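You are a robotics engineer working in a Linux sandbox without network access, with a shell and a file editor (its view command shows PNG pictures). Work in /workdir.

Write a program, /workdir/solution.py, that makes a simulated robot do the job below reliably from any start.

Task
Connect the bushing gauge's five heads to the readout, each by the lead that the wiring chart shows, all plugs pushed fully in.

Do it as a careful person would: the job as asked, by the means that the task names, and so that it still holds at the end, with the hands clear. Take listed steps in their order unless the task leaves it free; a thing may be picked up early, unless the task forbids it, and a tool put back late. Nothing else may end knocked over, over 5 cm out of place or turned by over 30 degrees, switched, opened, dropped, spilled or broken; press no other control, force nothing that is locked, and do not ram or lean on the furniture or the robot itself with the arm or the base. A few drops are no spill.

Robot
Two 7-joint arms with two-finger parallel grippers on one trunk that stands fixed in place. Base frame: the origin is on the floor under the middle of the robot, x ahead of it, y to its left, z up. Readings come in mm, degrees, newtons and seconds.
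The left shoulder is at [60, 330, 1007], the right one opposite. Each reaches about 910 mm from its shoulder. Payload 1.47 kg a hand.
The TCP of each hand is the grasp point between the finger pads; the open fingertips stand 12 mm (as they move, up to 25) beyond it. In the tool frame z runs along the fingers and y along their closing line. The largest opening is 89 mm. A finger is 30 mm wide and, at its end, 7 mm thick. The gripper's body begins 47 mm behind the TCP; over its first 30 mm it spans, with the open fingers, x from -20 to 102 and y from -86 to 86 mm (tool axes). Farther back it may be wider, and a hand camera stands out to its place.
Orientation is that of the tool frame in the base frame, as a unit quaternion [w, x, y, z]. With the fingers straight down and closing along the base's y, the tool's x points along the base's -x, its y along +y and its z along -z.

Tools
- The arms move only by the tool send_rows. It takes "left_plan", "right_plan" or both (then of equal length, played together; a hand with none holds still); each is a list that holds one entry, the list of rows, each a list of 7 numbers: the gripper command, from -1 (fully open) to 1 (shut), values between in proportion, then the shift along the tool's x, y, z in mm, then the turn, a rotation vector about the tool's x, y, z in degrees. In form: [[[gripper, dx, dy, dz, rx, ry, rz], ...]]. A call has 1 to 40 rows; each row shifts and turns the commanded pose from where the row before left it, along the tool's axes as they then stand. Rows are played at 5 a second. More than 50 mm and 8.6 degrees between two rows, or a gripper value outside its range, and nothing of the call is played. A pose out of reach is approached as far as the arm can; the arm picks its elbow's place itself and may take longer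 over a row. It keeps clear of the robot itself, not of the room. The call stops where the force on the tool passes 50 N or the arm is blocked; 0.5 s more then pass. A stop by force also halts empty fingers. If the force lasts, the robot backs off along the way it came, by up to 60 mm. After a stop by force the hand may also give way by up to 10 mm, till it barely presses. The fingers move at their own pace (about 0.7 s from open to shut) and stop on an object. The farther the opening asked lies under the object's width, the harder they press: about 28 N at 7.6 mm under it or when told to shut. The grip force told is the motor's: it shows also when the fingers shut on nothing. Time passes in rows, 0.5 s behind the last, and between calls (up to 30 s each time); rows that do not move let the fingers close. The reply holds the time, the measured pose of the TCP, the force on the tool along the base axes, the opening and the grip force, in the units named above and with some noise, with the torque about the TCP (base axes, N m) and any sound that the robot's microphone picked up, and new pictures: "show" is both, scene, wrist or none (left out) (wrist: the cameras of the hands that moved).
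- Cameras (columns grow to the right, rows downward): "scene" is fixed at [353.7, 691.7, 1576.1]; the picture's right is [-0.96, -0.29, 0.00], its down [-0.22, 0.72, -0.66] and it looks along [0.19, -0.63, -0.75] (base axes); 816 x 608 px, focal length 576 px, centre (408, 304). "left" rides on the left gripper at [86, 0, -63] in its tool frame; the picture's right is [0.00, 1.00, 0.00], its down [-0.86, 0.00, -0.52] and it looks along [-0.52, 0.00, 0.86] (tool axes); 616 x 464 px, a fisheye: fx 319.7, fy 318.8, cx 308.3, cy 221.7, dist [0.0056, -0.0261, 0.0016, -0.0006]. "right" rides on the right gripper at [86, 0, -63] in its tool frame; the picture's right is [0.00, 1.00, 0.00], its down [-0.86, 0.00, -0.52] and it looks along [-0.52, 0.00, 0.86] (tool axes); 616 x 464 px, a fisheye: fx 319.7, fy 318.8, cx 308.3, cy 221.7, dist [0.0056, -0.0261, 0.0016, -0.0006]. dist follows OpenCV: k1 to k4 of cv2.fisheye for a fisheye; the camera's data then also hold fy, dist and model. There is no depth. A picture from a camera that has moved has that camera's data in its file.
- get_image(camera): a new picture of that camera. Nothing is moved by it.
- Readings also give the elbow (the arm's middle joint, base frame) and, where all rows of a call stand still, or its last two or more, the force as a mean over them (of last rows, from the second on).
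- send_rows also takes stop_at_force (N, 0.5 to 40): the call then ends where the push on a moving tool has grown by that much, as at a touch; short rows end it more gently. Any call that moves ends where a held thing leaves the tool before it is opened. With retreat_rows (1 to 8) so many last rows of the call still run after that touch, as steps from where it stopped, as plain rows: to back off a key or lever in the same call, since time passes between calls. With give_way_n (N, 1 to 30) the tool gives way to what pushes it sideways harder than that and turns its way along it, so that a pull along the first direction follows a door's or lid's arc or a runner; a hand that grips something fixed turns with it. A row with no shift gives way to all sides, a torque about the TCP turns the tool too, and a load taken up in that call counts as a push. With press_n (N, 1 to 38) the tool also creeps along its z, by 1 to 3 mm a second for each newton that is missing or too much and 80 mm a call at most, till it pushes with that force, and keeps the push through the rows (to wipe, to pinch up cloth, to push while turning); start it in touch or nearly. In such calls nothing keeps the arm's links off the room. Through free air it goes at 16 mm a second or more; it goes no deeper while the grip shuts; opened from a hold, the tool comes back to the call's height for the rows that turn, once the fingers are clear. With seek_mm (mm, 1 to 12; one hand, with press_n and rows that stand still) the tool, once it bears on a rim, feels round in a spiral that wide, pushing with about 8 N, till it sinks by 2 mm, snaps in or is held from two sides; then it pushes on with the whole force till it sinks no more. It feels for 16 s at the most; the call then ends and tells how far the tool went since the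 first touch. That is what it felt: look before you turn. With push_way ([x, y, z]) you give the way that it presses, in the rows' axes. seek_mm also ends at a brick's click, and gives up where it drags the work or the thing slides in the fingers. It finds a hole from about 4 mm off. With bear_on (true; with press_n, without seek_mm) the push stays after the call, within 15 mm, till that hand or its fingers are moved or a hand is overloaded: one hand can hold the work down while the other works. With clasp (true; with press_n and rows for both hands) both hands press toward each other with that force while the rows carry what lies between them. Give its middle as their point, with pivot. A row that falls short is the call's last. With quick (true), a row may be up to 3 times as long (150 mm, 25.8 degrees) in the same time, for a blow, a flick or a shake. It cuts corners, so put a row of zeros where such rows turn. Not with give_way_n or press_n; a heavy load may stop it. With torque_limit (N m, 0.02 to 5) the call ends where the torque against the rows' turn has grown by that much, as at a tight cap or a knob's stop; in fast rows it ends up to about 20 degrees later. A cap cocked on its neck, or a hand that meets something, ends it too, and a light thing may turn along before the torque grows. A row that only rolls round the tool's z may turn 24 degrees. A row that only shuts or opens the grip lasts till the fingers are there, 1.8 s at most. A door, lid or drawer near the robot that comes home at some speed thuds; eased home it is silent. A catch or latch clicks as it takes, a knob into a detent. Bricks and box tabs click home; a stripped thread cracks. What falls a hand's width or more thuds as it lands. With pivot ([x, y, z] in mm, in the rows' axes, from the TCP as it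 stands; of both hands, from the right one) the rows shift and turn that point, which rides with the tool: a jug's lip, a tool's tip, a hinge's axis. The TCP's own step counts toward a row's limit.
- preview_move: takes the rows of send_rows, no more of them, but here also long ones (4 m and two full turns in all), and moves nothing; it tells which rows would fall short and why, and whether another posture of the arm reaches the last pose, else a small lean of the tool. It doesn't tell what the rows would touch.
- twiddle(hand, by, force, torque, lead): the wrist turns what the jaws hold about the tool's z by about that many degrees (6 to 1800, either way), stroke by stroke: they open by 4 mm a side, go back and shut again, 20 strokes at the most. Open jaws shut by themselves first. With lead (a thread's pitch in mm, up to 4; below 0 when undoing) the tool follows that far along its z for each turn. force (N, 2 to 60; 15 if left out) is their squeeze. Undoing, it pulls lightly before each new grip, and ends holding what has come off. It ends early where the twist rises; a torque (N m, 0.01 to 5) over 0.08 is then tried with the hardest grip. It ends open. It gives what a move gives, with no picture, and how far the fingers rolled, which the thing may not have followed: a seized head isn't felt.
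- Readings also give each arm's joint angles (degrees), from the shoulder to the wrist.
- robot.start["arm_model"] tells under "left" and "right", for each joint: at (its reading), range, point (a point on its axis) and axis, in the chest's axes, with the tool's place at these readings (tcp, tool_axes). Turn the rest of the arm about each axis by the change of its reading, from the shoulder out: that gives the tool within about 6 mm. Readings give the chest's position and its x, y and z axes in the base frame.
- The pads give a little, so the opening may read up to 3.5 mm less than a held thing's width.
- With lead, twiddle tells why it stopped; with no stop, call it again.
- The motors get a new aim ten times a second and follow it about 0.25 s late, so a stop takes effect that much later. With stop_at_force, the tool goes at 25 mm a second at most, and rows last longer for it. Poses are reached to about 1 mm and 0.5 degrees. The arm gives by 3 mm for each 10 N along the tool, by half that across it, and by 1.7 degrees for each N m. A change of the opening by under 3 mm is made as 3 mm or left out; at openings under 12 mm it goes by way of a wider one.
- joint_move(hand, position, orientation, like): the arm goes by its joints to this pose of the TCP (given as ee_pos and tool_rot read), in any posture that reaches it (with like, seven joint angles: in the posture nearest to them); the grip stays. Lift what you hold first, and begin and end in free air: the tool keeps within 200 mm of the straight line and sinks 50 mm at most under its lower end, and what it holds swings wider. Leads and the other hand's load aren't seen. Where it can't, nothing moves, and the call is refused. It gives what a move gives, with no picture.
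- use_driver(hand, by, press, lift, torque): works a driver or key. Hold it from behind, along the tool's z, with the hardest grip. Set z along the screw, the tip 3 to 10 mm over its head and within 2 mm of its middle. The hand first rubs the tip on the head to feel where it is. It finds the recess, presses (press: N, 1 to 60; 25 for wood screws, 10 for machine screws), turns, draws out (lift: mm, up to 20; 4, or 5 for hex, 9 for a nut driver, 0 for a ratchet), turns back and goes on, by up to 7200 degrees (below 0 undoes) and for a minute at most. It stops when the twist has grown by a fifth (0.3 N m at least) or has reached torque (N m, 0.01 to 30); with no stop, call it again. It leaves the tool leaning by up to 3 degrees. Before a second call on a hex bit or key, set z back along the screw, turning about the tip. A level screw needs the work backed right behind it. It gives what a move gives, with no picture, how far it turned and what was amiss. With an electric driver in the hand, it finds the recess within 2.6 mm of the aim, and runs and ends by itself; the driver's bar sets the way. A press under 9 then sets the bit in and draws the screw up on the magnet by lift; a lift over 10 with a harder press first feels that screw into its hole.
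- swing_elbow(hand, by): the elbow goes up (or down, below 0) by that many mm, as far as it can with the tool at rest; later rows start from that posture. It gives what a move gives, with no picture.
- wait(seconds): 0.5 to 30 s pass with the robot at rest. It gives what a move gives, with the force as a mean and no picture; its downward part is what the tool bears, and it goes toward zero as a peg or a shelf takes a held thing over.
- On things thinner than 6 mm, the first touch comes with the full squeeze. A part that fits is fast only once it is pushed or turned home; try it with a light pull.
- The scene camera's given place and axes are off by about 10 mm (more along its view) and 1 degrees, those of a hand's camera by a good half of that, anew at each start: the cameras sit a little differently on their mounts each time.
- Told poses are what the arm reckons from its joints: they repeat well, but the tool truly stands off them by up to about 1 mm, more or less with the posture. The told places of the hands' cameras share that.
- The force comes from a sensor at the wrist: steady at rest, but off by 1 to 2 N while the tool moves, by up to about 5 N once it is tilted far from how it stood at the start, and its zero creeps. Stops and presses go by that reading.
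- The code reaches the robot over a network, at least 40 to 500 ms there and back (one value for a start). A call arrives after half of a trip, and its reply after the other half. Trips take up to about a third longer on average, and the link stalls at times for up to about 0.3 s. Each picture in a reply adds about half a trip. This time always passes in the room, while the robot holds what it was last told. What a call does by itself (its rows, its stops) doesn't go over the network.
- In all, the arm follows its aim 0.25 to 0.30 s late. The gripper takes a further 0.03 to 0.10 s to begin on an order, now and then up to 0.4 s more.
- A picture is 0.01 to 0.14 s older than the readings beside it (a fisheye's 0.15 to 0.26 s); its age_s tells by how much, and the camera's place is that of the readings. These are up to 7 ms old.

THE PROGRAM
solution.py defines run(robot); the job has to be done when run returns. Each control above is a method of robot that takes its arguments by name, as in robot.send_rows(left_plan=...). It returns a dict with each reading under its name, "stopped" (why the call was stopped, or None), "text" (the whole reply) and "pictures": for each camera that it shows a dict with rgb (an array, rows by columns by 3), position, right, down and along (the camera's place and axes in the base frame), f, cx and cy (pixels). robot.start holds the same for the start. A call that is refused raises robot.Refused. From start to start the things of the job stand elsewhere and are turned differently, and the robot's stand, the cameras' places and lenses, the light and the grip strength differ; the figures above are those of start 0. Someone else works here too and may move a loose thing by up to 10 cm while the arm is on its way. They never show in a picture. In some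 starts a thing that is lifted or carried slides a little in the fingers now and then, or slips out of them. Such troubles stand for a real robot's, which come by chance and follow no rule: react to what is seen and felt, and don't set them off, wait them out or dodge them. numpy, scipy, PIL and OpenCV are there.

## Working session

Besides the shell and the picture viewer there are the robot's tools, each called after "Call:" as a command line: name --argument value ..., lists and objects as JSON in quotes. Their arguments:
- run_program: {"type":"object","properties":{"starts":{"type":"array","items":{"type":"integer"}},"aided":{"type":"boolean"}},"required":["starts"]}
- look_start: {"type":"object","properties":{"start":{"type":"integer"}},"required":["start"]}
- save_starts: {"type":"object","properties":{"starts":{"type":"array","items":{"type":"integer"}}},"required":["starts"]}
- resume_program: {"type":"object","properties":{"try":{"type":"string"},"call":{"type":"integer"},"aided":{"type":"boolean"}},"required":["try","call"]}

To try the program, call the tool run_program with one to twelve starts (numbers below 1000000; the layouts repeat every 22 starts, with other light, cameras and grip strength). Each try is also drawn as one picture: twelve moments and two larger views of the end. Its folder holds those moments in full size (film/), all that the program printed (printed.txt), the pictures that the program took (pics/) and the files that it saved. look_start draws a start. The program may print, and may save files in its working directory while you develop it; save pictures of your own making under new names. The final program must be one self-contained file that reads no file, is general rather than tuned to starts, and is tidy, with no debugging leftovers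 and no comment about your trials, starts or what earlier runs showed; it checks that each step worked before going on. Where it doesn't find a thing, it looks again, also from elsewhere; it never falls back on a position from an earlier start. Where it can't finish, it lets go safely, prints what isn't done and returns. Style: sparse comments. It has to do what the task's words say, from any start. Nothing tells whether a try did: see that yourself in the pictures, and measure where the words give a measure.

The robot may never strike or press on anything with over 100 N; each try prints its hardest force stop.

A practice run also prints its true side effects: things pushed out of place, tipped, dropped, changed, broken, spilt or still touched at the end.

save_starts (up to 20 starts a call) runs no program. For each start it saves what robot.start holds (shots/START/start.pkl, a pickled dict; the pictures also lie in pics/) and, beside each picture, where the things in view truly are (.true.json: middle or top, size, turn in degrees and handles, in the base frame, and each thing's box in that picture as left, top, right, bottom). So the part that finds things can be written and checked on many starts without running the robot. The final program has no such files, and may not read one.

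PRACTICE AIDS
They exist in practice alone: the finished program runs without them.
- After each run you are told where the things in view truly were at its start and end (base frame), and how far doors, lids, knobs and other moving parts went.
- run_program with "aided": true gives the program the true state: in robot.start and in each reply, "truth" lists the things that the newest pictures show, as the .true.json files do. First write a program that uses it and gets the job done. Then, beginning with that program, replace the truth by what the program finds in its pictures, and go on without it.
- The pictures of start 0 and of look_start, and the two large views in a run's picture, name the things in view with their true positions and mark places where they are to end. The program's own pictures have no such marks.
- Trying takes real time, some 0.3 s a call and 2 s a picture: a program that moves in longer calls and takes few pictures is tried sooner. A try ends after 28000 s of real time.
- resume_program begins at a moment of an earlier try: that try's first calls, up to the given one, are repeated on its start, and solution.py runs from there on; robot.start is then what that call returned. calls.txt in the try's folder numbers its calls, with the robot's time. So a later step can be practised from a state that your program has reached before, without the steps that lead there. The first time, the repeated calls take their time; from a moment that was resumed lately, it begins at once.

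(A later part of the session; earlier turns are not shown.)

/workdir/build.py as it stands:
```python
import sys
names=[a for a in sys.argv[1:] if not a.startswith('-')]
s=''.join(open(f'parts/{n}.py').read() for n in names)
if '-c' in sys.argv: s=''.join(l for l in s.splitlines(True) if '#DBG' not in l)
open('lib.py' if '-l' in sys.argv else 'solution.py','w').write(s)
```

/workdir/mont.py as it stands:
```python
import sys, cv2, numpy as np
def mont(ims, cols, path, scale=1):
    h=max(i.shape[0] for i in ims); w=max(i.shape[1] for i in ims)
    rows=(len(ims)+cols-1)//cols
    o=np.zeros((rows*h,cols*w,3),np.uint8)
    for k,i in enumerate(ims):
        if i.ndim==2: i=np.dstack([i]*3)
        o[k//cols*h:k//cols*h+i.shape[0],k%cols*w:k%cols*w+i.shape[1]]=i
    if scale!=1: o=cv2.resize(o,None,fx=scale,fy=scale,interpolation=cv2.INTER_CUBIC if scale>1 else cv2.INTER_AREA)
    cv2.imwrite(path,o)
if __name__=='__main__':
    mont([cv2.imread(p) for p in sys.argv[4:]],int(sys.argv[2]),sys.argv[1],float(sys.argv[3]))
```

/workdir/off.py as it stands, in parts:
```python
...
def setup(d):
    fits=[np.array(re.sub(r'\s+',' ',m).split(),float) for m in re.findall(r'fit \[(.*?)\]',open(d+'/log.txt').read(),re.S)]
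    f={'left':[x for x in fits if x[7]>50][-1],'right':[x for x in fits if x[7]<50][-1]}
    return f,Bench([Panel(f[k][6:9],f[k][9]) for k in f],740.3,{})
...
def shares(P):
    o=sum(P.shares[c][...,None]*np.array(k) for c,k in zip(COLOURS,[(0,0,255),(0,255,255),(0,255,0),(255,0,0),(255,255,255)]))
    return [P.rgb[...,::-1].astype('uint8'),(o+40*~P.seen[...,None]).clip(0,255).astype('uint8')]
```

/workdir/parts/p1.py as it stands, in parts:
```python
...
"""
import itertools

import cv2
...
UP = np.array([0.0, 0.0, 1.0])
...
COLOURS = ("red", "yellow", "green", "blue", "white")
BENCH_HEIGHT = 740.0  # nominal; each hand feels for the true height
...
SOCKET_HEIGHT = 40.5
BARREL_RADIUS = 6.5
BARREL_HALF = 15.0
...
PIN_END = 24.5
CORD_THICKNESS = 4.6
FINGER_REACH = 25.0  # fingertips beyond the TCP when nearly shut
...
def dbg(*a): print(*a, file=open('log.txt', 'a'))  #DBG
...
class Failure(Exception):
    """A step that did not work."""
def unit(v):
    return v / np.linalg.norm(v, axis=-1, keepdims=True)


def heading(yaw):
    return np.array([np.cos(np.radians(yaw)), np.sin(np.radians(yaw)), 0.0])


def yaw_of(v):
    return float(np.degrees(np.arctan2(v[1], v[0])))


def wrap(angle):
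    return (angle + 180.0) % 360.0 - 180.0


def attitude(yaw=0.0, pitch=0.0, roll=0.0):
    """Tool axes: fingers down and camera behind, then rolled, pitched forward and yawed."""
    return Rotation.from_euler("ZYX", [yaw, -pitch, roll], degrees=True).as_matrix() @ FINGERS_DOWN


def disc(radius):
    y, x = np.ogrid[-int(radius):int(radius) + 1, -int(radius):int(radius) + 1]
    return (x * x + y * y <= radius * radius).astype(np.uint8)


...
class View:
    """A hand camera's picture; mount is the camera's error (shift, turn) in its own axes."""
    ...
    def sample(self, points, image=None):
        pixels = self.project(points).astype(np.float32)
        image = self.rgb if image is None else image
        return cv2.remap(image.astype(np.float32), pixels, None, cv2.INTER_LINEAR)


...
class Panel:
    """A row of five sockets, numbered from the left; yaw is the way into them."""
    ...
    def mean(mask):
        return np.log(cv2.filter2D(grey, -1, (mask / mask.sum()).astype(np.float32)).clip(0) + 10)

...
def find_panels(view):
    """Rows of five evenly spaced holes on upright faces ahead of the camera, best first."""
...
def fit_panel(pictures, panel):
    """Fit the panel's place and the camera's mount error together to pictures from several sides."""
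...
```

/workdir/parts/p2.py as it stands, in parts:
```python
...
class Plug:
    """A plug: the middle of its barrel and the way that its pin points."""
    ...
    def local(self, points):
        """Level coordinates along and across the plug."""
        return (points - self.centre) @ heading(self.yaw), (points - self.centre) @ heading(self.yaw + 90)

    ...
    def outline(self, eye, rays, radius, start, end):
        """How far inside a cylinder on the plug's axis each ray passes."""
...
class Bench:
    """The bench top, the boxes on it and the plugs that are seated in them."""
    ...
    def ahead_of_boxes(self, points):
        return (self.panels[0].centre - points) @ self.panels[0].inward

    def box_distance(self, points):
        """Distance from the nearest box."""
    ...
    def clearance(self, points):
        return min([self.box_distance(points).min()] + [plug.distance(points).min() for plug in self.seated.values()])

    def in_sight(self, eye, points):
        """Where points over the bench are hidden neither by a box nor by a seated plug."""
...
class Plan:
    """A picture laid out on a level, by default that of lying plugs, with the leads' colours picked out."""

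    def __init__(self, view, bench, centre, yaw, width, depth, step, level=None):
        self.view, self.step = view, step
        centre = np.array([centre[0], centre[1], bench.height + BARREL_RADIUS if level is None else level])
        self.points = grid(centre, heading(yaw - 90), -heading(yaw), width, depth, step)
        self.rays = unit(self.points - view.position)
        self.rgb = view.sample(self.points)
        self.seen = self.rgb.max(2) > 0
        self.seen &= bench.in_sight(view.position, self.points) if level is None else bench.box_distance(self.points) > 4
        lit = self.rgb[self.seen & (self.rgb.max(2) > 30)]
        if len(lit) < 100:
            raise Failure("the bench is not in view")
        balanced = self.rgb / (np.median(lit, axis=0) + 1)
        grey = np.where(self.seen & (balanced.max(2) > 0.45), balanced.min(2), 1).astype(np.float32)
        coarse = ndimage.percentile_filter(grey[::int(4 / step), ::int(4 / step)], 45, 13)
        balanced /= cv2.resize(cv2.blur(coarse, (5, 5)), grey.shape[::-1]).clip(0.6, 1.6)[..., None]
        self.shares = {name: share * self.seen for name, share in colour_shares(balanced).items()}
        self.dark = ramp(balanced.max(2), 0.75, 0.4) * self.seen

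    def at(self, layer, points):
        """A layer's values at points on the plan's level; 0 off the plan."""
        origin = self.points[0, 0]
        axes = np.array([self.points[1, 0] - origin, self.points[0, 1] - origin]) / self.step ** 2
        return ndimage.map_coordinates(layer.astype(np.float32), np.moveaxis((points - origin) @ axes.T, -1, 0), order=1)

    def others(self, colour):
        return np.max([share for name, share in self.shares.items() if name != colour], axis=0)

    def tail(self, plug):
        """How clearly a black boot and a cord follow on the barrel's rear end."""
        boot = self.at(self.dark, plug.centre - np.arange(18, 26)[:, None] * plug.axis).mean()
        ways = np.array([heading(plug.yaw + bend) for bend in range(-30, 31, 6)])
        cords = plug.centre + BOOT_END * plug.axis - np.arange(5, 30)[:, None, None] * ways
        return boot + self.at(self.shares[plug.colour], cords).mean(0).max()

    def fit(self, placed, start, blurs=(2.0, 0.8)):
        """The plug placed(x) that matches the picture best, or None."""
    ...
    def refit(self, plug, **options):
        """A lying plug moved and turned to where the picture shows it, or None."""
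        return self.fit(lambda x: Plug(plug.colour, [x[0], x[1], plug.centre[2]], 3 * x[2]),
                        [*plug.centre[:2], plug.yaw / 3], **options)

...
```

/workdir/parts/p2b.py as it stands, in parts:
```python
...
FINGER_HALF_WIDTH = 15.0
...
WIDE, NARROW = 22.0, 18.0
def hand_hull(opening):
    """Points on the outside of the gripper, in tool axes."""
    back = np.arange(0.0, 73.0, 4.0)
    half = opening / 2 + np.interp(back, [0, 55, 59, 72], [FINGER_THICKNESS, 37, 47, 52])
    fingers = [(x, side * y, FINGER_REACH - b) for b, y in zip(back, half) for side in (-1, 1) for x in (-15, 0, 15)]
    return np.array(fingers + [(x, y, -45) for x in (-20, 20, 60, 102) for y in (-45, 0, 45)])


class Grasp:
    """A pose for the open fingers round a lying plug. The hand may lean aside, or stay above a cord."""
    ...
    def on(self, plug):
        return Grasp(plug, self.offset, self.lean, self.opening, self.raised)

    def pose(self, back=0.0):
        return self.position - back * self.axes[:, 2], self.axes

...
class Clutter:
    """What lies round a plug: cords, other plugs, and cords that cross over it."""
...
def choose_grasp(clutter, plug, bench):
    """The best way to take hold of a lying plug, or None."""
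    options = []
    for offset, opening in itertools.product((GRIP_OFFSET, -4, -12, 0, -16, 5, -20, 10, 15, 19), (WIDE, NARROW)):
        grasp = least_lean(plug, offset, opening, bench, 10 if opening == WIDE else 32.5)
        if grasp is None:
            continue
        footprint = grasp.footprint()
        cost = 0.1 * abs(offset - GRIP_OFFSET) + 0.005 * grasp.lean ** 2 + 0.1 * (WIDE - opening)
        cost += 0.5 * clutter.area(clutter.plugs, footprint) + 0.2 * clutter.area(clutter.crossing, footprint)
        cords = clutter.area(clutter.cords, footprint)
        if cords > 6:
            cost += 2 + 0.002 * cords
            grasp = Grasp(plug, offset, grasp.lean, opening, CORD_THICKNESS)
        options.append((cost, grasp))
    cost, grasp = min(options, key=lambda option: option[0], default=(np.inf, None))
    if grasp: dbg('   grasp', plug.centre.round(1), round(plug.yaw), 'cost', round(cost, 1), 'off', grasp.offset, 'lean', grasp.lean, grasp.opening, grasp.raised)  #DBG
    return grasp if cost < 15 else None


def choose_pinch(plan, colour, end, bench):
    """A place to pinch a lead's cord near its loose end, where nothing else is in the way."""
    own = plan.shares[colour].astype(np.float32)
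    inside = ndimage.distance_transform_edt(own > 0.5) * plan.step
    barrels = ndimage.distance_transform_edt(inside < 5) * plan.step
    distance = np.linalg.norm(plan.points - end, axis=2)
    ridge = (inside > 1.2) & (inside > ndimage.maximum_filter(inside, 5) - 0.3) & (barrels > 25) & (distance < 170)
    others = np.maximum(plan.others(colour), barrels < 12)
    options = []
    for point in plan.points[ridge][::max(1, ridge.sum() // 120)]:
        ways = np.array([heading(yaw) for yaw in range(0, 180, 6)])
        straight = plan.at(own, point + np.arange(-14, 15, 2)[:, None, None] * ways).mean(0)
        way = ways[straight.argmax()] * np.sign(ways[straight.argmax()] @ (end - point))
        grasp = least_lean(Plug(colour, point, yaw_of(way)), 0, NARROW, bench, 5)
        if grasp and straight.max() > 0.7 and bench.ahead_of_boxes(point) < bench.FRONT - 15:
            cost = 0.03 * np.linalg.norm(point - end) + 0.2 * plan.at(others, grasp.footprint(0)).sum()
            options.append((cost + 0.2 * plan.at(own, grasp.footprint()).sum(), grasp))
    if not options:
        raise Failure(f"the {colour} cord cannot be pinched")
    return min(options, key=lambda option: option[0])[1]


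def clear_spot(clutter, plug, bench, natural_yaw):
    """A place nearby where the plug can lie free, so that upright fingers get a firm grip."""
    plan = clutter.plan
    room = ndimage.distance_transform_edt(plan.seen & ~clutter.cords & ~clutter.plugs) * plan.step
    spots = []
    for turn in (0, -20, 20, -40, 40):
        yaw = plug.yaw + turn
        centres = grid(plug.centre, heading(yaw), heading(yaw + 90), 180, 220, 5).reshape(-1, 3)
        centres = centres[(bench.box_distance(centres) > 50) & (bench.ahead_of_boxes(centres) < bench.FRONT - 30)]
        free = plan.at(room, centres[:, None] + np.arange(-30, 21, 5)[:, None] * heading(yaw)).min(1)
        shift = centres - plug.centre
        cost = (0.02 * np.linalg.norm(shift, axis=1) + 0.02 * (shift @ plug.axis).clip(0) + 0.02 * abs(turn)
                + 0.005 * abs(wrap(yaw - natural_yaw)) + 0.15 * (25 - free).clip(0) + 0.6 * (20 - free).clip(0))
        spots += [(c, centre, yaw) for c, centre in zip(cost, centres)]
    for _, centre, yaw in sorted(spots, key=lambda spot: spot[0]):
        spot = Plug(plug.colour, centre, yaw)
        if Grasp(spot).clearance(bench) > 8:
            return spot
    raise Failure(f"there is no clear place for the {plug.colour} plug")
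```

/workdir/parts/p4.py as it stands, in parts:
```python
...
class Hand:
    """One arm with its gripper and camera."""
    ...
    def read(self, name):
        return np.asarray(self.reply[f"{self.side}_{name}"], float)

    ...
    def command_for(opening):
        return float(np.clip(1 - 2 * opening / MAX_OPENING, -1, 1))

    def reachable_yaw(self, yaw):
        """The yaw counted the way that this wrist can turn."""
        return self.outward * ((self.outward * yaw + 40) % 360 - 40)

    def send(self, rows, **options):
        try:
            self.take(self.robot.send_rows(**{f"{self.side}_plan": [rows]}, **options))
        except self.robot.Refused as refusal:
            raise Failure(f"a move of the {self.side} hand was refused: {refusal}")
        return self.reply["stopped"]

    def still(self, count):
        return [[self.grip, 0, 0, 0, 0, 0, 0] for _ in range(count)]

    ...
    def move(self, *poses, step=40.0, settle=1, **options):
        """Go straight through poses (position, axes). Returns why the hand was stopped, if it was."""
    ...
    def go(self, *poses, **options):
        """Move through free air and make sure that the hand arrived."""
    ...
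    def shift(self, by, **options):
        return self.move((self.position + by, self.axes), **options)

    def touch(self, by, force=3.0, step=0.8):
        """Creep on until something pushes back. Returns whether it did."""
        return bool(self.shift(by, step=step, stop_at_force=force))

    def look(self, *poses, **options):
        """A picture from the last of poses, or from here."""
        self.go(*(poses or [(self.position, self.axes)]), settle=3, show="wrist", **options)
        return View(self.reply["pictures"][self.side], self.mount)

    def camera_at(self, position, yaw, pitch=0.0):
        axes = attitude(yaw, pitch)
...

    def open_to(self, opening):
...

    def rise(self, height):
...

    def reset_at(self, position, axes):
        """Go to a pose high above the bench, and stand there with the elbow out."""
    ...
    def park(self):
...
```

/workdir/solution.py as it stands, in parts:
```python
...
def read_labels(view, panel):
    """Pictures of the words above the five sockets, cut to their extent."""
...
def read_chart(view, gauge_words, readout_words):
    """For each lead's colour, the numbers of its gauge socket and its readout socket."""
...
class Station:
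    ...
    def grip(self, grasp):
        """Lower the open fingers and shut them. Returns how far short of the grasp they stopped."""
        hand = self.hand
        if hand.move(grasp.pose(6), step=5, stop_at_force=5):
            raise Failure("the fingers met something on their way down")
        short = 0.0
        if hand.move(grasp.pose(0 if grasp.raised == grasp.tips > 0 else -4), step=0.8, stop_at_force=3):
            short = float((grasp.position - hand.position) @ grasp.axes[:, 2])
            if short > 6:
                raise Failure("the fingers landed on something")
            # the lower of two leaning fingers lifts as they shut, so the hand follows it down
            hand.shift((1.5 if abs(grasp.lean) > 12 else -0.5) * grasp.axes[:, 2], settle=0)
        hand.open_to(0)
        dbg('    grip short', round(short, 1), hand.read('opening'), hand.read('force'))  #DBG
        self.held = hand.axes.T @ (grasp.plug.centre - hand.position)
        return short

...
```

Call:
resume_program --try "014_start9" --call 28

```text
start 9: the program ran to its end; ended at 149 s after 31 calls; force stops 0; side effects: none; picture: runs/016_start9/film.png
truly, at the start (base frame, mm): yellow lead middle [444.0, 15.0, 743.0]; yellow plug middle [510.0, 302.0, 746.0], turned 170.0 degrees; yellow plug middle [381.0, -273.0, 746.0], turned -12.0 degrees; red lead middle [415.0, 168.0, 743.0]; red plug middle [432.0, 463.0, 746.0], turned 11.0 degrees; red plug middle [398.0, -126.0, 746.0], turned 0.0 degrees; blue lead middle [539.0, 165.0, 743.0]; blue plug middle [563.0, 459.0, 746.0], turned -4.0 degrees; blue plug middle [513.0, -129.0, 746.0], turned 175.0 degrees; white lead middle [482.0, 99.0, 743.0]; white plug middle [491.0, 393.0, 746.0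], turned 177.0 degrees; white plug middle [475.0, -195.0, 746.0], turned -1.0 degrees; green lead middle [538.0, -19.0, 743.0]; green plug middle [561.0, 275.0, 746.0], turned 175.0 degrees; green plug middle [517.0, -313.0, 746.0], turned -4.0 degrees; master bushing middle [678.0, 260.0, 831.0], turned -90.0 degrees
truly, at the end (base frame, mm): yellow lead middle [444.0, 15.0, 743.0]; yellow plug middle [510.0, 302.0, 746.0], turned 170.0 degrees; yellow plug middle [381.0, -273.0, 746.0], turned -12.0 degrees; red lead middle [415.0, 168.0, 743.0]; red plug middle [432.0, 463.0, 746.0], turned 11.0 degrees; red plug middle [398.0, -126.0, 746.0], turned 0.0 degrees; blue lead middle [538.0, 165.0, 743.0]; blue plug middle [564.0, 458.0, 747.0], turned -1.0 degrees; blue plug middle [514.0, -129.0, 747.0], turned 169.0 degrees; white lead middle [482.0, 99.0, 743.0]; white plug middle [491.0, 393.0, 746.0], turned 177.0 degrees; white plug middle [475.0, -195.0, 746.0], turned -1.0 degrees; green lead middle [537.0, -17.0, 744.0]; green plug middle [541.0, 264.0, 752.0], turned 59.0 degrees; green plug middle [512.0, -311.0, 747.0], turned 176.0 degrees; master bushing middle [678.0, 260.0, 831.0], turned -90.0 degrees
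plug [561.5 277.1 746.8] 85.6
40 True [ 1.2 -1.1 -4.6] [0.  0.3 0.6] [-0.03  0.01  0.01] 39.6
shut [ 2.6  0.  -1.1] [0.6 2.3 6.1] [ 0.03 -0.02  0.  ] 0.0
lift [ 0.8 -1.   6.1] [0.  0.  0.2] [-0.01  0.    0.  ] 0.0 stopped in row 3 (left hand): the held thing left the tool; the commanded pose is now the measured one
down [ 1.3 -1.1 -1.3] [0.2 0.2 0.5] [-0.03  0.02  0.  ] 0.0 stopped in row 12 (left hand): the force on the tool changed by as much as was asked; the commanded pose now lies on the row's line, as far along as the tool got
plug [562.4 264.2 746.8] 81.3
46 True [ 1.  -0.4 -5. ] [0.3 0.6 1.3] [-0.06  0.05  0.  ] 43.2
shut [ 1.9 -0.  -1.7] [-1.3  1.6  9. ] [-0.07  0.11 -0.02] 28.5
lift [ 0.3 -0.1  3.8] [-0.1  0.3 -0.1] [-0.04  0.    0.  ] 0.0 stopped in row 3 (left hand): the held thing left the tool; the commanded pose is now the measured one
down [ 0.8 -0.1 -1. ] [0.1 0.1 0.1] [-0.03  0.01  0.  ] 0.0 stopped in row 8 (left hand): the force on the tool changed by as much as was asked; the commanded pose now lies on the row's line, as far along as the tool got
plug [562.2 256.7 746.8] 79.8
60 False [ -0.2   0.  -11.7] [ 0.  -0.1  0.2] [0.01 0.   0.01] 60.0
shut [ 0.  -2.1 -9.6] [ 0.3 -1.7  4.1] [-0.08 -0.01  0.01] 12.3
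lift [-0.7 -0.5 12.9] [ 0.3  0.1 -0.2] [-0.02  0.06  0.  ] 12.3 None
down [-0.1 -0.1 -8.8] [-0.1  0.7  1.5] [-0.01  0.    0.01] 12.3 stopped in row 31 (left hand): the force on the tool changed by as much as was asked; the commanded pose now lies on the row's line, as far along as the tool got
plug [541.7 266.  746.8] 136.9
```

```bash
cd /workdir && ls runs/016_start9/pics/*left.png | wc -l; python mont.py v/a.png 4 0.6 $(ls runs/016_start9/pics/*left.png | tail -12)
```

```text
14
```

View /workdir/v/a.png

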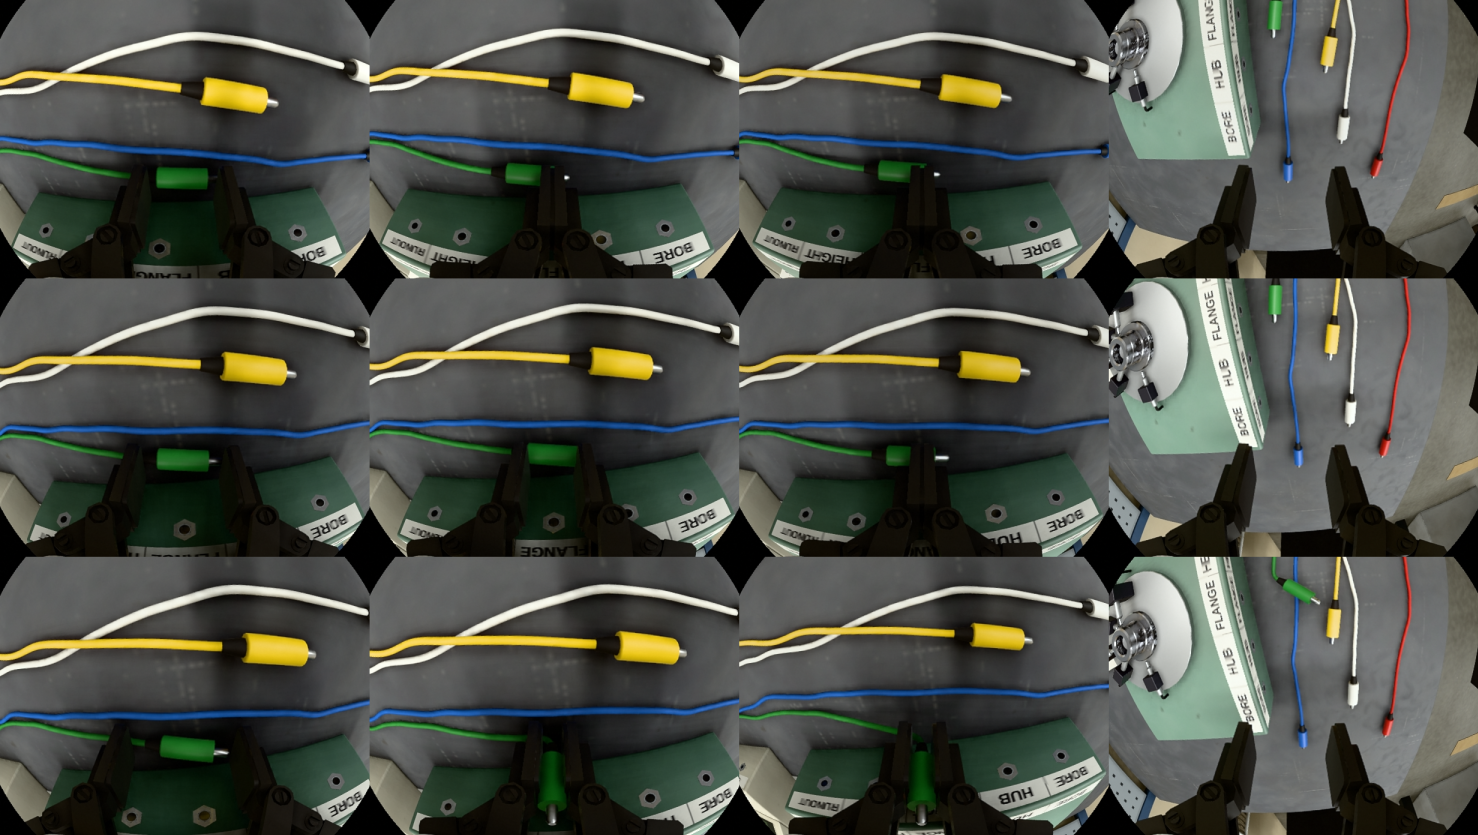

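```bash
cd /workdir && cp -r parts parts_v1 && python - <<'E'
import re
def sub(path, old, new):
    s=open(path).read()
    assert s.count(old)==1, (path, old, s.count(old))
    open(path,'w').write(s.replace(old,new))

sub('parts/p1.py','import itertools\n','import contextlib\nimport itertools\n')
sub('parts/p2.py','''    """A picture laid out on a level, by default that of lying plugs, with the leads' colours picked out."""

    def __init__(self, view, bench, centre, yaw, width, depth, step, level=None):
        self.view, self.step = view, step
        centre = np.array([centre[0], centre[1], bench.height + BARREL_RADIUS if level is None else level])
''','''    """A picture laid out on a level above the bench, with the leads' colours picked out."""

    def __init__(self, view, bench, centre, yaw, width, depth, step, level=BARREL_RADIUS):
        self.view, self.step = view, step
        centre = np.array([centre[0], centre[1], bench.height + level])
''')
sub('parts/p2.py','''        self.seen &= bench.in_sight(view.position, self.points) if level is None else bench.box_distance(self.points) > 4
''','''        if level < SOCKET_HEIGHT:
            self.seen &= bench.in_sight(view.position, self.points)
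        else:
            self.seen &= bench.box_distance(self.points) > 4
''')
sub('parts/p2b.py','''10 if opening == WIDE else 32.5)''','''10 if opening == WIDE else 22.5)''')
sub('parts/p2b.py','''        if cords > 6:
            cost += 2 + 0.002 * cords
''','''        if cords > 6:
            if abs(grasp.lean) > 10:
                continue
            cost += 2 + 0.002 * cords
''')
sub('parts/p2b.py','''def choose_pinch(''','''def choose_roll(plug, bench):
    """Where shut fingertips can roll a plug away from a box: their pose and their stroke, or None."""
    ways = [heading(plug.yaw + turn) for turn in (90, -90)]
    way = max(ways, key=lambda way: bench.box_distance(plug.centre + 10 * way))
    distance = bench.box_distance(plug.centre)
    if distance > 65 or bench.box_distance(plug.centre + 10 * way) < distance + 6:
        return None
    axes = attitude(yaw_of(-way))
    for lead in np.arange(-11.0, 12.0):
        position = plug.centre + lead * way + (BARREL_RADIUS + FINGER_REACH) * UP
        stroke = 2 * (FINGER_HALF_WIDTH - lead) * way  # a rolling barrel goes half as far as the fingers
        hull = position + hand_hull(0) @ axes.T
        if bench.clearance(hull + np.linspace(0, 1, 6)[:, None, None] * stroke) > 4:
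            return position, axes, stroke
    return None


def choose_pinch(''')
sub('parts/p2b.py','''    cost, grasp = min(options''','''    cost, grasp = min(options''')
E
cat > parts/p5.py <<'E'


# ---------------------------------------------------------------- one box and its hand

def first_success(action, choices):
    """Try action on each of choices until it works."""
    for choice in choices[:-1]:
        with contextlib.suppress(Failure):
            return action(choice)
        dbg('   FAILED', action, choice)  #DBG
    return action(choices[-1])


class Station:
    """A hand and the box whose sockets it serves."""

    # camera places: out from the box, outward along it, up; then yaw and pitch
    CALIBRATION_VIEWS = ((185, 0, 75, 0, 36), (190, 70, 100, 0, 22), (140, 0, 170, 0, 0),
                         (145, -130, 100, 42, 22), (115, -115, 150, 70, 0))
    OVERVIEWS = ((220, 70, 260), (150, 220, 240), (170, -80, 240), (90, 0, 240))
    CARRY_HEIGHT = 85.0
    TRIES = 9

    def __init__(self, hand, name):
        self.hand, self.name = hand, name
        self.panel = self.words = self.bench = None
        self.sockets = {}  # by the lead's colour
        self.loose = {}  # the plugs last seen on the bench, by colour
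        self.tries = dict.fromkeys(COLOURS, 0)
        self.held = None  # the middle of the held plug, in tool axes
        self.taken = None  # the grasp by which that plug was taken

    def point(self, out, outward, up):
        return self.panel.point(out, -self.hand.outward * outward, up)

    def outwardness(self, point):
        return (self.panel.centre - point) @ self.panel.right * self.hand.outward

    def home(self, colour):
        """A plug as it stands when it is fully in this colour's socket."""
        socket = self.panel.sockets[self.sockets[colour]]
        return Plug(colour, socket - BARREL_HALF * self.panel.inward, self.panel.yaw)

    def pending(self):
        return [colour for colour in self.sockets if (self.name, colour) not in self.bench.seated]

    def to_do(self):
        return [colour for colour in self.pending() if self.tries[colour] < self.TRIES]

    # ------------------------------------------------------------ measuring

    def locate(self, eye, accept):
        """Find the box from eye, measure its sockets and the camera's mount, and read its labels."""
        hand = self.hand
        hand.rise(BENCH_HEIGHT + 160)
        view = hand.look(hand.camera_at(np.array(eye, float), 0, 29))
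        self.panel = next(filter(accept, find_panels(view)), None)
        if self.panel is None:
            raise Failure(f"the {self.name} was not found")
        pictures = [hand.look(hand.camera_at(self.point(*place), self.panel.yaw + hand.outward * yaw, pitch)).picture
                    for *place, yaw, pitch in self.CALIBRATION_VIEWS]
        self.panel, hand.mount = fit_panel(pictures, self.panel)
        self.words = read_labels(View(pictures[0], hand.mount), self.panel)

    def stand_at(self, place):
        hand = self.hand
        position, axes = hand.camera_at(self.point(*place), self.panel.yaw + 10 * hand.outward)
        if np.linalg.norm(hand.position - position) > 5:
            hand.reset_at(position, axes)

    def stand_by(self):
        self.stand_at(self.OVERVIEWS[0])

    def overview(self, place, **options):
        self.stand_at(place)
        middle = self.point(90, place[1], 0)
        return Plan(self.hand.look(), self.bench, middle, self.panel.yaw, 720, 320, 1.0, **options)

    def feel_bench(self, place):
        """Touch the bench where it is bare, to learn its height as this arm reckons it."""
        hand, bench = self.hand, self.bench
        plan = self.overview(place)
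        room = plan.room(plan.others(None) > 0.5)
        cost = np.linalg.norm(plan.points - self.point(120, 120, 0), axis=2) + 20 * (35 - room).clip(0)
        cost[bench.ahead_of_boxes(plan.points) < 80] = np.inf
        spot = plan.points[np.unravel_index(cost.argmin(), cost.shape)]
        grasp = Grasp(Plug(None, spot, self.panel.yaw + 90 * hand.outward), offset=0)
        hand.grip = hand.command_for(WIDE)
        hand.go(grasp.pose(100), grasp.pose(25))
        hand.move(grasp.pose(9), step=5, stop_at_force=5)
        touched = hand.touch(-16 * UP)
        height = hand.position[2] - FINGER_REACH
        hand.rise(bench.height + 80)
        dbg('   bench', round(bench.height, 1), round(height, 1), spot.round())  #DBG
        if not touched or abs(height - bench.height) > 5:
            raise Failure("the bench was not felt where it was seen")
        bench.height = height
        self.panel = Panel([*self.panel.centre[:2], height + SOCKET_HEIGHT], self.panel.yaw)

    # ------------------------------------------------------------ finding

    def own_plug(self, plan, colour):
        """This side's plug of a lead, if the plan shows it."""
        plugs = plan.plugs(colour)[:2]
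        if len(plugs) == 1 and all(plug.colour != colour for plug in self.bench.seated.values()):
            points_inward = plugs[0].axis @ self.panel.right * self.hand.outward > 0
            if points_inward and self.outwardness(plugs[0].centre) < -125:
                return None
        return max(plugs, key=lambda plug: self.outwardness(plug.centre), default=None)

    def survey(self):
        """Find this side's loose plugs, from further places if some are not seen at once."""
        self.loose = {}
        for place in self.OVERVIEWS:
            missing = [colour for colour in self.to_do() if colour not in self.loose]
            if not missing:
                break
            plan = self.overview(place)
            plugs = (self.own_plug(plan, colour) for colour in missing)
            self.loose.update({plug.colour: plug for plug in plugs if plug})
        self.stand_by()

    def study(self, plug):
        """Look down on a plug; returns it as it lies now, and the plan of its surroundings."""
        hand, bench = self.hand, self.bench
        for _ in range(3):
            ahead = bench.ahead_of_boxes(plug.centre)
            yaw = hand.outward * np.clip(hand.outward * hand.reachable_yaw(plug.yaw), 70, 130)
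            eye = plug.centre - self.panel.inward * (np.clip(ahead, 45, 190) - ahead) - 35 * heading(yaw) + 205 * UP
            plan = Plan(hand.look(hand.camera_at(eye, yaw)), bench, plug.centre, 0, 300, 300, 0.8)
            found = min(plan.plugs(plug.colour), key=lambda p: np.linalg.norm(p.centre - plug.centre), default=None)
            if found is None:
                break
            if np.linalg.norm(found.centre - plug.centre) < 30:
                return found, plan
            plug = found
        raise Failure(f"the {plug.colour} plug is not where it was seen")

    def close_up(self, view, plug):
        """The plug as a picture from close by shows it; unchanged if it is hidden from there."""
        plan = Plan(view, self.bench, plug.centre, plug.yaw, 120, 140, 0.5)
        barrel = plug.outline(view.position, plan.rays, BARREL_RADIUS, -BARREL_HALF, BARREL_HALF) > 0
        if (plan.seen & (plan.others(plug.colour) < 0.5))[barrel].mean() < 0.6:
            dbg('    close hidden')  #DBG
            return plug
        found = plan.refit(plug, blurs=(4.0, 2.0, 0.8))
        dbg('    close', found and (np.round(plug.local(found.centre), 1), round(wrap(found.yaw - plug.yaw), 1), round(found.misfit, 2)))  #DBG
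        if found is None:
            raise Failure(f"the {plug.colour} plug is no longer there")
        return found

    def vanishing_point(self, colour):
        """Where the cord of a lead whose plug is not seen passes out of sight."""
        plan = self.overview(self.OVERVIEWS[0], level=CORD_THICKNESS / 2)
        cord = ndimage.binary_opening(plan.shares[colour] > 0.5, disc(1))
        if not cord.any():
            raise Failure(f"the {colour} lead is not in sight")
        points = plan.points[cord]
        hidden = plan.room(~plan.seen)[cord] < 6
        return points[np.argmax(self.outwardness(points) + 250 * hidden)]

    # ------------------------------------------------------------ picking up

    def grip(self, grasp):
        """Lower the open fingers and shut them. Returns how far short of the grasp they stopped."""
        hand = self.hand
        if hand.move(grasp.pose(6), step=5, stop_at_force=5):
            raise Failure("the fingers met something on their way down")
        short = 0.0
        if hand.move(grasp.pose(0 if grasp.raised == grasp.tips > 0 else -4), step=0.8, stop_at_force=3):
            short = float((grasp.position - hand.position) @ grasp.axes[:, 2])
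            if short > 6:
                raise Failure("the fingers landed on something")
            # the lower of two leaning fingers lifts as they shut, so the hand follows it down
            hand.shift((1.5 if abs(grasp.lean) > 12 else -0.5) * grasp.axes[:, 2], settle=0)
        hand.open_to(0)
        dbg('    grip short', round(short, 1), hand.read('opening'), hand.read('force'))  #DBG
        self.held = hand.axes.T @ (grasp.plug.centre - hand.position) * [1, 0, 1]
        return short

    def holds_barrel(self):
        return 11.5 < self.hand.read("opening") < 14.5

    def carried_to(self, centre, axes):
        """The pose that brings the middle of the held plug to centre."""
        return centre - axes @ self.held, axes

    def held_at(self, height=None):
        centre = self.hand.position + self.hand.axes @ self.held
        return centre if height is None else np.array([*centre[:2], self.bench.height + height])

    def pick_up(self, grasp, clutter):
        """Take a lying plug in a firm, level grip."""
        hand, plug = self.hand, grasp.plug
        hand.grip = hand.command_for(grasp.opening)
        seen = self.close_up(hand.look(grasp.pose(100), grasp.pose(40)), plug)
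        along, across = plug.local(seen.centre)
        if np.hypot(along, across) > 7 or abs(wrap(seen.yaw - plug.yaw)) > 12:
            raise Failure(f"the {plug.colour} plug has moved")
        grasp = grasp.on(Plug(plug.colour, seen.centre - 0.5 * along * plug.axis, seen.yaw))
        hand.go(grasp.pose(22))
        short = self.grip(grasp)
        if not 4 < hand.read("opening") < 22:
            raise Failure(f"the fingers missed the {plug.colour} plug")
        if grasp.firm and short < 2 and abs(along) < 3 and self.holds_barrel():
            self.taken = grasp
            return
        spot = clear_spot(clutter, grasp.plug, self.bench, 90 * hand.outward)
        if abs(grasp.lean) > 17:
            hand.shift(-16 * unit(grasp.axes[:, 2] * [1, 1, 0]) + 2.5 * UP, step=4)
        self.regrip(spot)

    def lay_down(self, grasp, height):
        """Carry the held plug at that height to the place of a grasp, set it down and open the fingers."""
        hand, spot = self.hand, grasp.plug.centre
        over = np.array([*spot[:2], self.bench.height + height])
        hand.go(self.carried_to(self.held_at(height), hand.axes), self.carried_to(over, hand.axes),
                self.carried_to(over, grasp.axes), self.carried_to(spot + 8 * UP, grasp.axes), step=12)
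        hand.touch(-14 * UP, force=2.5)
        hand.shift(0.6 * UP, settle=0)
        hand.open_to(WIDE)

    def regrip(self, spot):
        """Lay the held plug on a clear spot and take it again, deep between upright fingers."""
        dbg('   regrip at', spot.centre.round(1), round(spot.yaw))  #DBG
        self.lay_down(Grasp(spot), 26)
        along, _ = spot.local(self.close_up(self.hand.look(), spot).centre)
        grasp = Grasp(Plug(spot.colour, spot.centre + along * spot.axis, spot.yaw))
        if self.grip(grasp) > 2 or not self.holds_barrel():
            raise Failure(f"the grip on the {spot.colour} plug is not firm")
        self.taken = grasp

    def roll(self, position, axes, stroke):
        """Roll a plug under the shut fingertips."""
        hand = self.hand
        dbg('   roll', position.round(), stroke.round())  #DBG
        hand.grip = hand.command_for(0)
        hand.go((position + 100 * UP, hand.axes), (position + 100 * UP, axes), (position + 22 * UP, axes))
        if not hand.move((position + 6 * UP, axes), step=5, stop_at_force=5) and hand.touch(-11 * UP):
            hand.shift(-0.7 * UP)
            hand.shift(stroke, step=2.5, stop_at_force=8)
        hand.shift(100 * UP, step=15)

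    def tug(self, colour, end):
        """Draw a lead's loose end into the open by its cord."""
        hand, bench = self.hand, self.bench
        ahead = bench.ahead_of_boxes(end)
        eye = end - self.panel.inward * (np.clip(ahead + 60, 140, 230) - ahead) + 220 * UP
        hand.rise(bench.height + 150)
        view = hand.look(hand.camera_at(eye, self.panel.yaw))
        grasp = choose_pinch(Plan(view, bench, end, 0, 400, 400, 0.8, level=CORD_THICKNESS / 2), colour, end, bench)
        pull = -60 * grasp.plug.axis
        pull -= self.panel.inward * np.clip(130 - bench.ahead_of_boxes(grasp.plug.centre + pull), -90, 90)
        dbg('   tug', colour, end.round(), grasp.plug.centre.round(), round(grasp.plug.yaw), pull.round())  #DBG
        hand.grip = hand.command_for(grasp.opening)
        hand.go(grasp.pose(110), grasp.pose(22))
        self.grip(grasp)
        if not 2 < hand.read("opening") < 11:
            raise Failure(f"the fingers missed the {colour} cord")
        for step in (14 * UP, pull, -8 * UP):
            hand.shift(step, step=5, stop_at_force=6)
        self.let_go()

    def let_go(self):
        """Set down whatever the hand holds, and back away."""
        hand, taken, self.taken = self.hand, self.taken, None
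        if taken and hand.read("opening") > 4 and self.held_at()[2] > self.bench.height + 20:
            with contextlib.suppress(Failure):
                self.lay_down(taken, self.CARRY_HEIGHT)
        if hand.read("opening") < NARROW - 2:
            hand.open_to(NARROW)
        hand.shift(-50 * hand.axes[:, 2], step=15)

    # ------------------------------------------------------------ plugging in

    def before(self, home, short, up=0.0):
        """The pose that holds the plug that far short of home."""
        return self.carried_to(home.centre - short * home.axis + up * UP, attitude(home.yaw))

    def short_of(self, home):
        return float((home.centre - self.held_at()) @ home.axis)

    def plug_in(self, home):
        hand, pin = self.hand, PIN_END - BARREL_HALF
        hand.go(self.carried_to(self.held_at(self.CARRY_HEIGHT), hand.axes),
                self.before(home, pin + 25, self.CARRY_HEIGHT - SOCKET_HEIGHT),
                self.before(home, pin + 14, 12), step=20)
        hand.go(self.before(home, pin + 7), step=10, settle=2)
        hand.look()  #DBG
        dbg('    standoff', self.held.round(1))  #DBG
        if not self.holds_barrel():
            raise Failure(f"the {home.colour} plug has slid in the fingers")
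        hand.move(self.before(home, -4), step=0.8, stop_at_force=4)
        if not self.push_home(home):
            hand.shift(-22 * home.axis, step=3)
            raise Failure(f"the {home.colour} plug did not snap in")
        self.taken = None
        self.bench.seated[self.name, home.colour] = home
        hand.open_to(WIDE)
        hand.shift(60 * UP, step=15)

    def push_home(self, home):
        """Push the held plug, whose pin is at the socket, ever harder. Returns whether it snapped in."""
        hand, first = self.hand, self.short_of(home)
        dbg('    first touch', round(first, 1), (hand.position - self.before(home, 0)[0])[1:].round(1))  #DBG
        for force in (12, 22, 30):
            hand.touch((10 + force / 2.6) * home.axis, force=force, step=1.0)
            dbg('    push', force, round(first - self.short_of(home), 1), (hand.position - self.before(home, 0)[0])[1:].round(1), hand.read('force'), hand.heard_snap())  #DBG
            if not hand.heard_snap() and force == 12 and first > 5 and first - self.short_of(home) < 1.5:
                hand.send(hand.still(3), press_n=12, seek_mm=5, push_way=[-1, 0, 0])
                dbg('    seek', round(first - self.short_of(home), 1), (hand.position - self.before(home, 0)[0])[1:].round(1), hand.heard_snap(), str(hand.reply['stopped'])[:80])  #DBG
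                if not hand.heard_snap() and first - self.short_of(home) < 2:
                    return False
            if hand.heard_snap():
                return True
        return False

    def connect(self, colour):
        """Plug in this side's end of a lead, or else make it easier to get at."""
        self.tries[colour] += 1
        dbg('==', self.name, colour, self.hand.reply['t'], 'try', self.tries[colour], 'missing', set(self.to_do()) - set(self.loose))  #DBG
        if colour not in self.loose:
            return self.tug(colour, self.vanishing_point(colour))
        plug = self.loose[colour]
        for _ in range(4 if self.tries[colour] % 3 else 0):
            plug, plan = self.study(plug)
            clutter = Clutter(plan, plug)
            grasp, roll = choose_grasp(clutter, plug, self.bench), choose_roll(plug, self.bench)
            if grasp:
                self.pick_up(grasp, clutter)
                return self.plug_in(self.home(colour))
            if not roll:
                break
            self.roll(*roll)
        return self.tug(colour, plug.centre)

    # ------------------------------------------------------------ checking

    def gaps(self):
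        """How far each plug that is seen at its socket stands out of it."""
        gaps = {}
        for outward in (0, 50, -50):
            missing = [colour for colour in self.sockets if colour not in self.pending() and colour not in gaps]
            if not missing:
                break
            self.stand_at((70, outward, 225))
            plan = Plan(self.hand.look(), self.bench, self.point(55, 0, 0), self.panel.yaw, 260, 110, 0.6,
                        level=SOCKET_HEIGHT)
            for colour in missing:
                home = self.home(colour)
                plug = plan.fit(lambda x: Plug(colour, home.centre - x[0] * home.axis + x[1] * self.panel.right,
                                               home.yaw), [1, 0], blurs=(4.0, 2.0, 0.8))
                dbg('    inspect', colour, plug and (np.round(home.local(plug.centre), 1), round(plug.misfit, 2)))  #DBG
                if plug and abs(home.local(plug.centre)[1]) < 4 and -12 < home.local(plug.centre)[0] < 4:
                    gaps[colour] = -home.local(plug.centre)[0]
        return gaps

    def push_again(self, colour, gap):
        """Take hold of a plug that stands out of its socket, and push it in."""
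        hand, home = self.hand, self.home(colour)
        dbg('   push again', colour, gap)  #DBG
        grasp = Grasp(Plug(colour, home.centre - gap * home.axis, home.yaw))
        hand.grip = hand.command_for(WIDE)
        hand.go(grasp.pose(80), grasp.pose(22))
        if not hand.move(grasp.pose(0), step=3, stop_at_force=4):
            hand.open_to(0)
            if self.holds_barrel():
                hand.touch(22 * home.axis, force=28, step=1.0)
            hand.open_to(WIDE)
        hand.shift(60 * UP, step=15)

    def verify(self):
        """Look at the sockets and push in what stands out. What is not fully in then counts as loose again."""
        gaps = self.gaps()
        proud = {colour: gap for colour, gap in gaps.items() if gap > 2}
        for colour, gap in proud.items():
            self.push_again(colour, gap)
        if proud:
            gaps = self.gaps()
        for colour in self.sockets:
            if gaps.get(colour, np.inf) > 3:
                self.bench.seated.pop((self.name, colour), None)
        self.stand_by()
E
cat > parts/p6.py <<'E'


# ---------------------------------------------------------------- the job

LEAD_SPAN = 550.0  # how far a loose end can lie from the bend in front of the seated end


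def harm(first, later):
    """How much plugging in one end, (station, colour), would hinder the later pick-up of another."""
    station, home = first[0], first[0].home(first[1])
    centre = later[0].loose[later[1]].centre
    ahead = station.bench.ahead_of_boxes(centre)
    near_box, near_edge = ahead < 60, ahead > Bench.FRONT - 60
    if first[1] == later[1]:
        drag = np.linalg.norm(home.centre - 75 * home.axis - centre) - LEAD_SPAN
        return (0.015 + 0.03 * near_box) * max(drag, 0) + near_edge * (0.5 + 0.005 * max(-drag, 0))
    beside = station.outwardness(centre) - station.outwardness(home.centre)
    if ahead < 90 and abs(beside) < 50:
        return 6.0 if near_box else 2.0
    if later[0] is not station:
        return 0.0
    crosses = station.outwardness(home.centre) > station.outwardness(station.home(later[1]).centre)
    return 0.2 * crosses + 1.0 * (beside < 45) + 0.15 * (near_box or near_edge)


def next_end(stations):
    """The (station, colour) that begins the order of work with the least harm."""
    ends = [(station, colour) for station in stations for colour in station.to_do()]
    rounds = [station.tries[colour] // 3 for station, colour in ends]
    ends = [end for end, turn in zip(ends, rounds) if turn == min(rounds)]
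    unseen = [(station, colour) for station, colour in ends if colour not in station.loose]
    if unseen:
        return unseen[0]
    harms = np.array([[harm(first, later) for later in ends] for first in ends])
    best = {(): (0.0, None)}
    for count in range(1, len(ends) + 1):
        for group in itertools.combinations(range(len(ends)), count):
            rests = ((k, [other for other in group if other != k]) for k in group)
            best[group] = min((harms[k, rest].sum() + best[tuple(rest)][0], k) for k, rest in rests)
    dbg('   order harm', round(best[tuple(range(len(ends)))][0], 2), [(s.name[0], c, s.loose[c].centre[:2].round().tolist(), round(s.loose[c].yaw)) for s, c in ends])  #DBG
    return ends[best[tuple(range(len(ends)))][1]]


def prepare(gauge, readout):
    """Measure both boxes and the bench, and read which socket each lead belongs in."""
    left, right = gauge.hand, readout.hand

    def look_at_chart(view):
        *place, pitch = view
        picture = right.look(right.camera_at(readout.panel.point(*place), readout.panel.yaw, pitch))
        return read_chart(picture, gauge.words, readout.words)

    right.park()
    left.park()
    first_success(lambda eye: gauge.locate(eye, lambda panel: panel.centre[1] > 50),
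                  [(370, 200, 930), (400, 280, 920), (400, 120, 920)])
    left.park()
    eyes = [gauge.panel.point(*place) for place in ((260, 310, 140), (210, 360, 130), (220, 270, 120))]
    first_success(lambda eye: readout.locate(eye, lambda panel: gauge.outwardness(panel.centre) < -240), eyes)
    right.rise(BENCH_HEIGHT + 260)
    wiring = first_success(look_at_chart, [(40, -60, 240, 42), (100, -30, 260, 42), (200, -60, 270, 45)])
    seated = {}
    for side, station in ((1, readout), (0, gauge)):
        station.bench = Bench([gauge.panel, readout.panel], station.panel.centre[2] - SOCKET_HEIGHT, seated)
        station.sockets = {colour: sockets[side] for colour, sockets in wiring.items()}
        first_success(station.feel_bench, station.OVERVIEWS)
        station.stand_by()


def connect_all(stations):
    while any(station.to_do() for station in stations):
        for station in stations:
            station.survey()
        station, colour = next_end(stations)
        try:
            station.connect(colour)
        except Failure as failure:
            dbg('   FAILED', failure)  #DBG
            print(f"Trying again: {failure}.")
            station.let_go()
        station.stand_by()


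def run(robot):
    stations = [Station(Hand(robot, "left"), "gauge"), Station(Hand(robot, "right"), "readout")]
    try:
        prepare(*stations)
        for _ in range(3):
            connect_all(stations)
            for station in stations:
                station.verify()
            if not any(station.to_do() for station in stations):
                break
    except Failure as failure:
        dbg('   STOPPED', failure)  #DBG
        print(f"Stopped: {failure}.")
    for station in stations:
        with contextlib.suppress(Failure):
            station.let_go()
            station.hand.park()
    undone = [f"the {colour} lead at the {station.name}" for station in stations
              for colour in (station.pending() if station.sockets else COLOURS)]
    print(f"Not plugged in: {', '.join(undone)}." if undone else "All five leads are connected.")
E
python - <<'E'
def sub(path, old, new):
    s=open(path).read()
    assert s.count(old)==1, (path, old, s.count(old))
    open(path,'w').write(s.replace(old,new))
sub('/workdir/parts/p2.py','''    def tail(self, plug):''','''    def room(self, taken):
        """The distance from each place to the nearest that is taken or not seen."""
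        return ndimage.distance_transform_edt(np.pad(self.seen & ~taken, 1))[1:-1, 1:-1] * self.step

    def tail(self, plug):''')
sub('/workdir/parts/p2b.py','''    room = ndimage.distance_transform_edt(plan.seen & ~clutter.cords & ~clutter.plugs) * plan.step
''','''    room = plan.room(clutter.cords | clutter.plugs)
''')
sub('/workdir/parts/p4.py','''    def still(self, count):''','''    def heard_snap(self):
        return "snap" in self.reply["text"]

    def still(self, count):''')
E
cat > mk <<'E'
#!/bin/bash
cd /workdir; python build.py -l p1 p2 p2b p3 p4 p5 p6; python build.py "$@" p1 p2 p2b p3 p4 p5 p6; python -m pyflakes solution.py 2>/dev/null; python -c "import solution"
E
chmod +x mk; ./mk
cat > truth.py <<'E'
E
cat > check.py <<'E'
import sys,glob,re
args=[a for a in sys.argv[1:] if not a.startswith('-')]
for d in args:
    print('#####',d)
    out=[]
    for l in open(d+'/log.txt'):
        if re.match(r'      (mv|grip|jm|[a-z]+ \[)',l): continue
        l=l.rstrip().replace('np.float64','').replace('np.float32','').replace('array','')
        if '-v' in sys.argv: print(l[:420]); continue
        if l.startswith('=='):
            w=l.split(); out.append('\n'+w[1][0]+'-'+w[2]+' '+w[3]+('' if l.endswith('set()') else ' MISSING '+l.split('missing')[1]))
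        elif l.startswith('   grasp'):
            m=re.search(r'\[(.*?)\] (\S+) cost (\S+) off (\S+) lean (\S+) (\S+) (\S+)',l); p=[round(float(x)) for x in m[1].split()]
            out.append(f' ({p[0]},{p[1]},{m[2]})'+(f' c{m[3]} o{m[4]} l{m[5]} r{m[7]}' if float(m[3])>0.3 else ''))
        elif l.startswith('    grip short'):
            w=l.split()
            if abs(float(w[2]))>1 or not 12<float(w[3])<13.5: out.append(f' short{w[2]}/w{w[3]}')
        elif l.startswith('    push'):
            w=l.split()
            if w[1]=='30' : out.append(' push30 '+w[2]+w[-1])
        elif l.startswith('    first'): out.append(' ft'+l.split()[2])
        elif l.startswith('    inspect'):
            m=re.search(r'\[\s*(\S+?)\s*,',l); out.append(('\n' if not out[-1].startswith(' i:') else '')+' i:'+l.split()[1][0]+(m[1] if m else 'None')); out[-1]=out[-1].replace('\n','') 
        elif l.startswith('   regrip'): out.append(' regrip')
        elif l.startswith('   roll'): out.append(' ROLL')
        elif re.match(r'\s*(FAILED|STOPPED|tug|seek|push again|close hidden|close None|JOINT)',l): out.append(' ['+l.strip()[:110]+']')
    print(''.join(out).strip())
E
```

```text
(no output)
```

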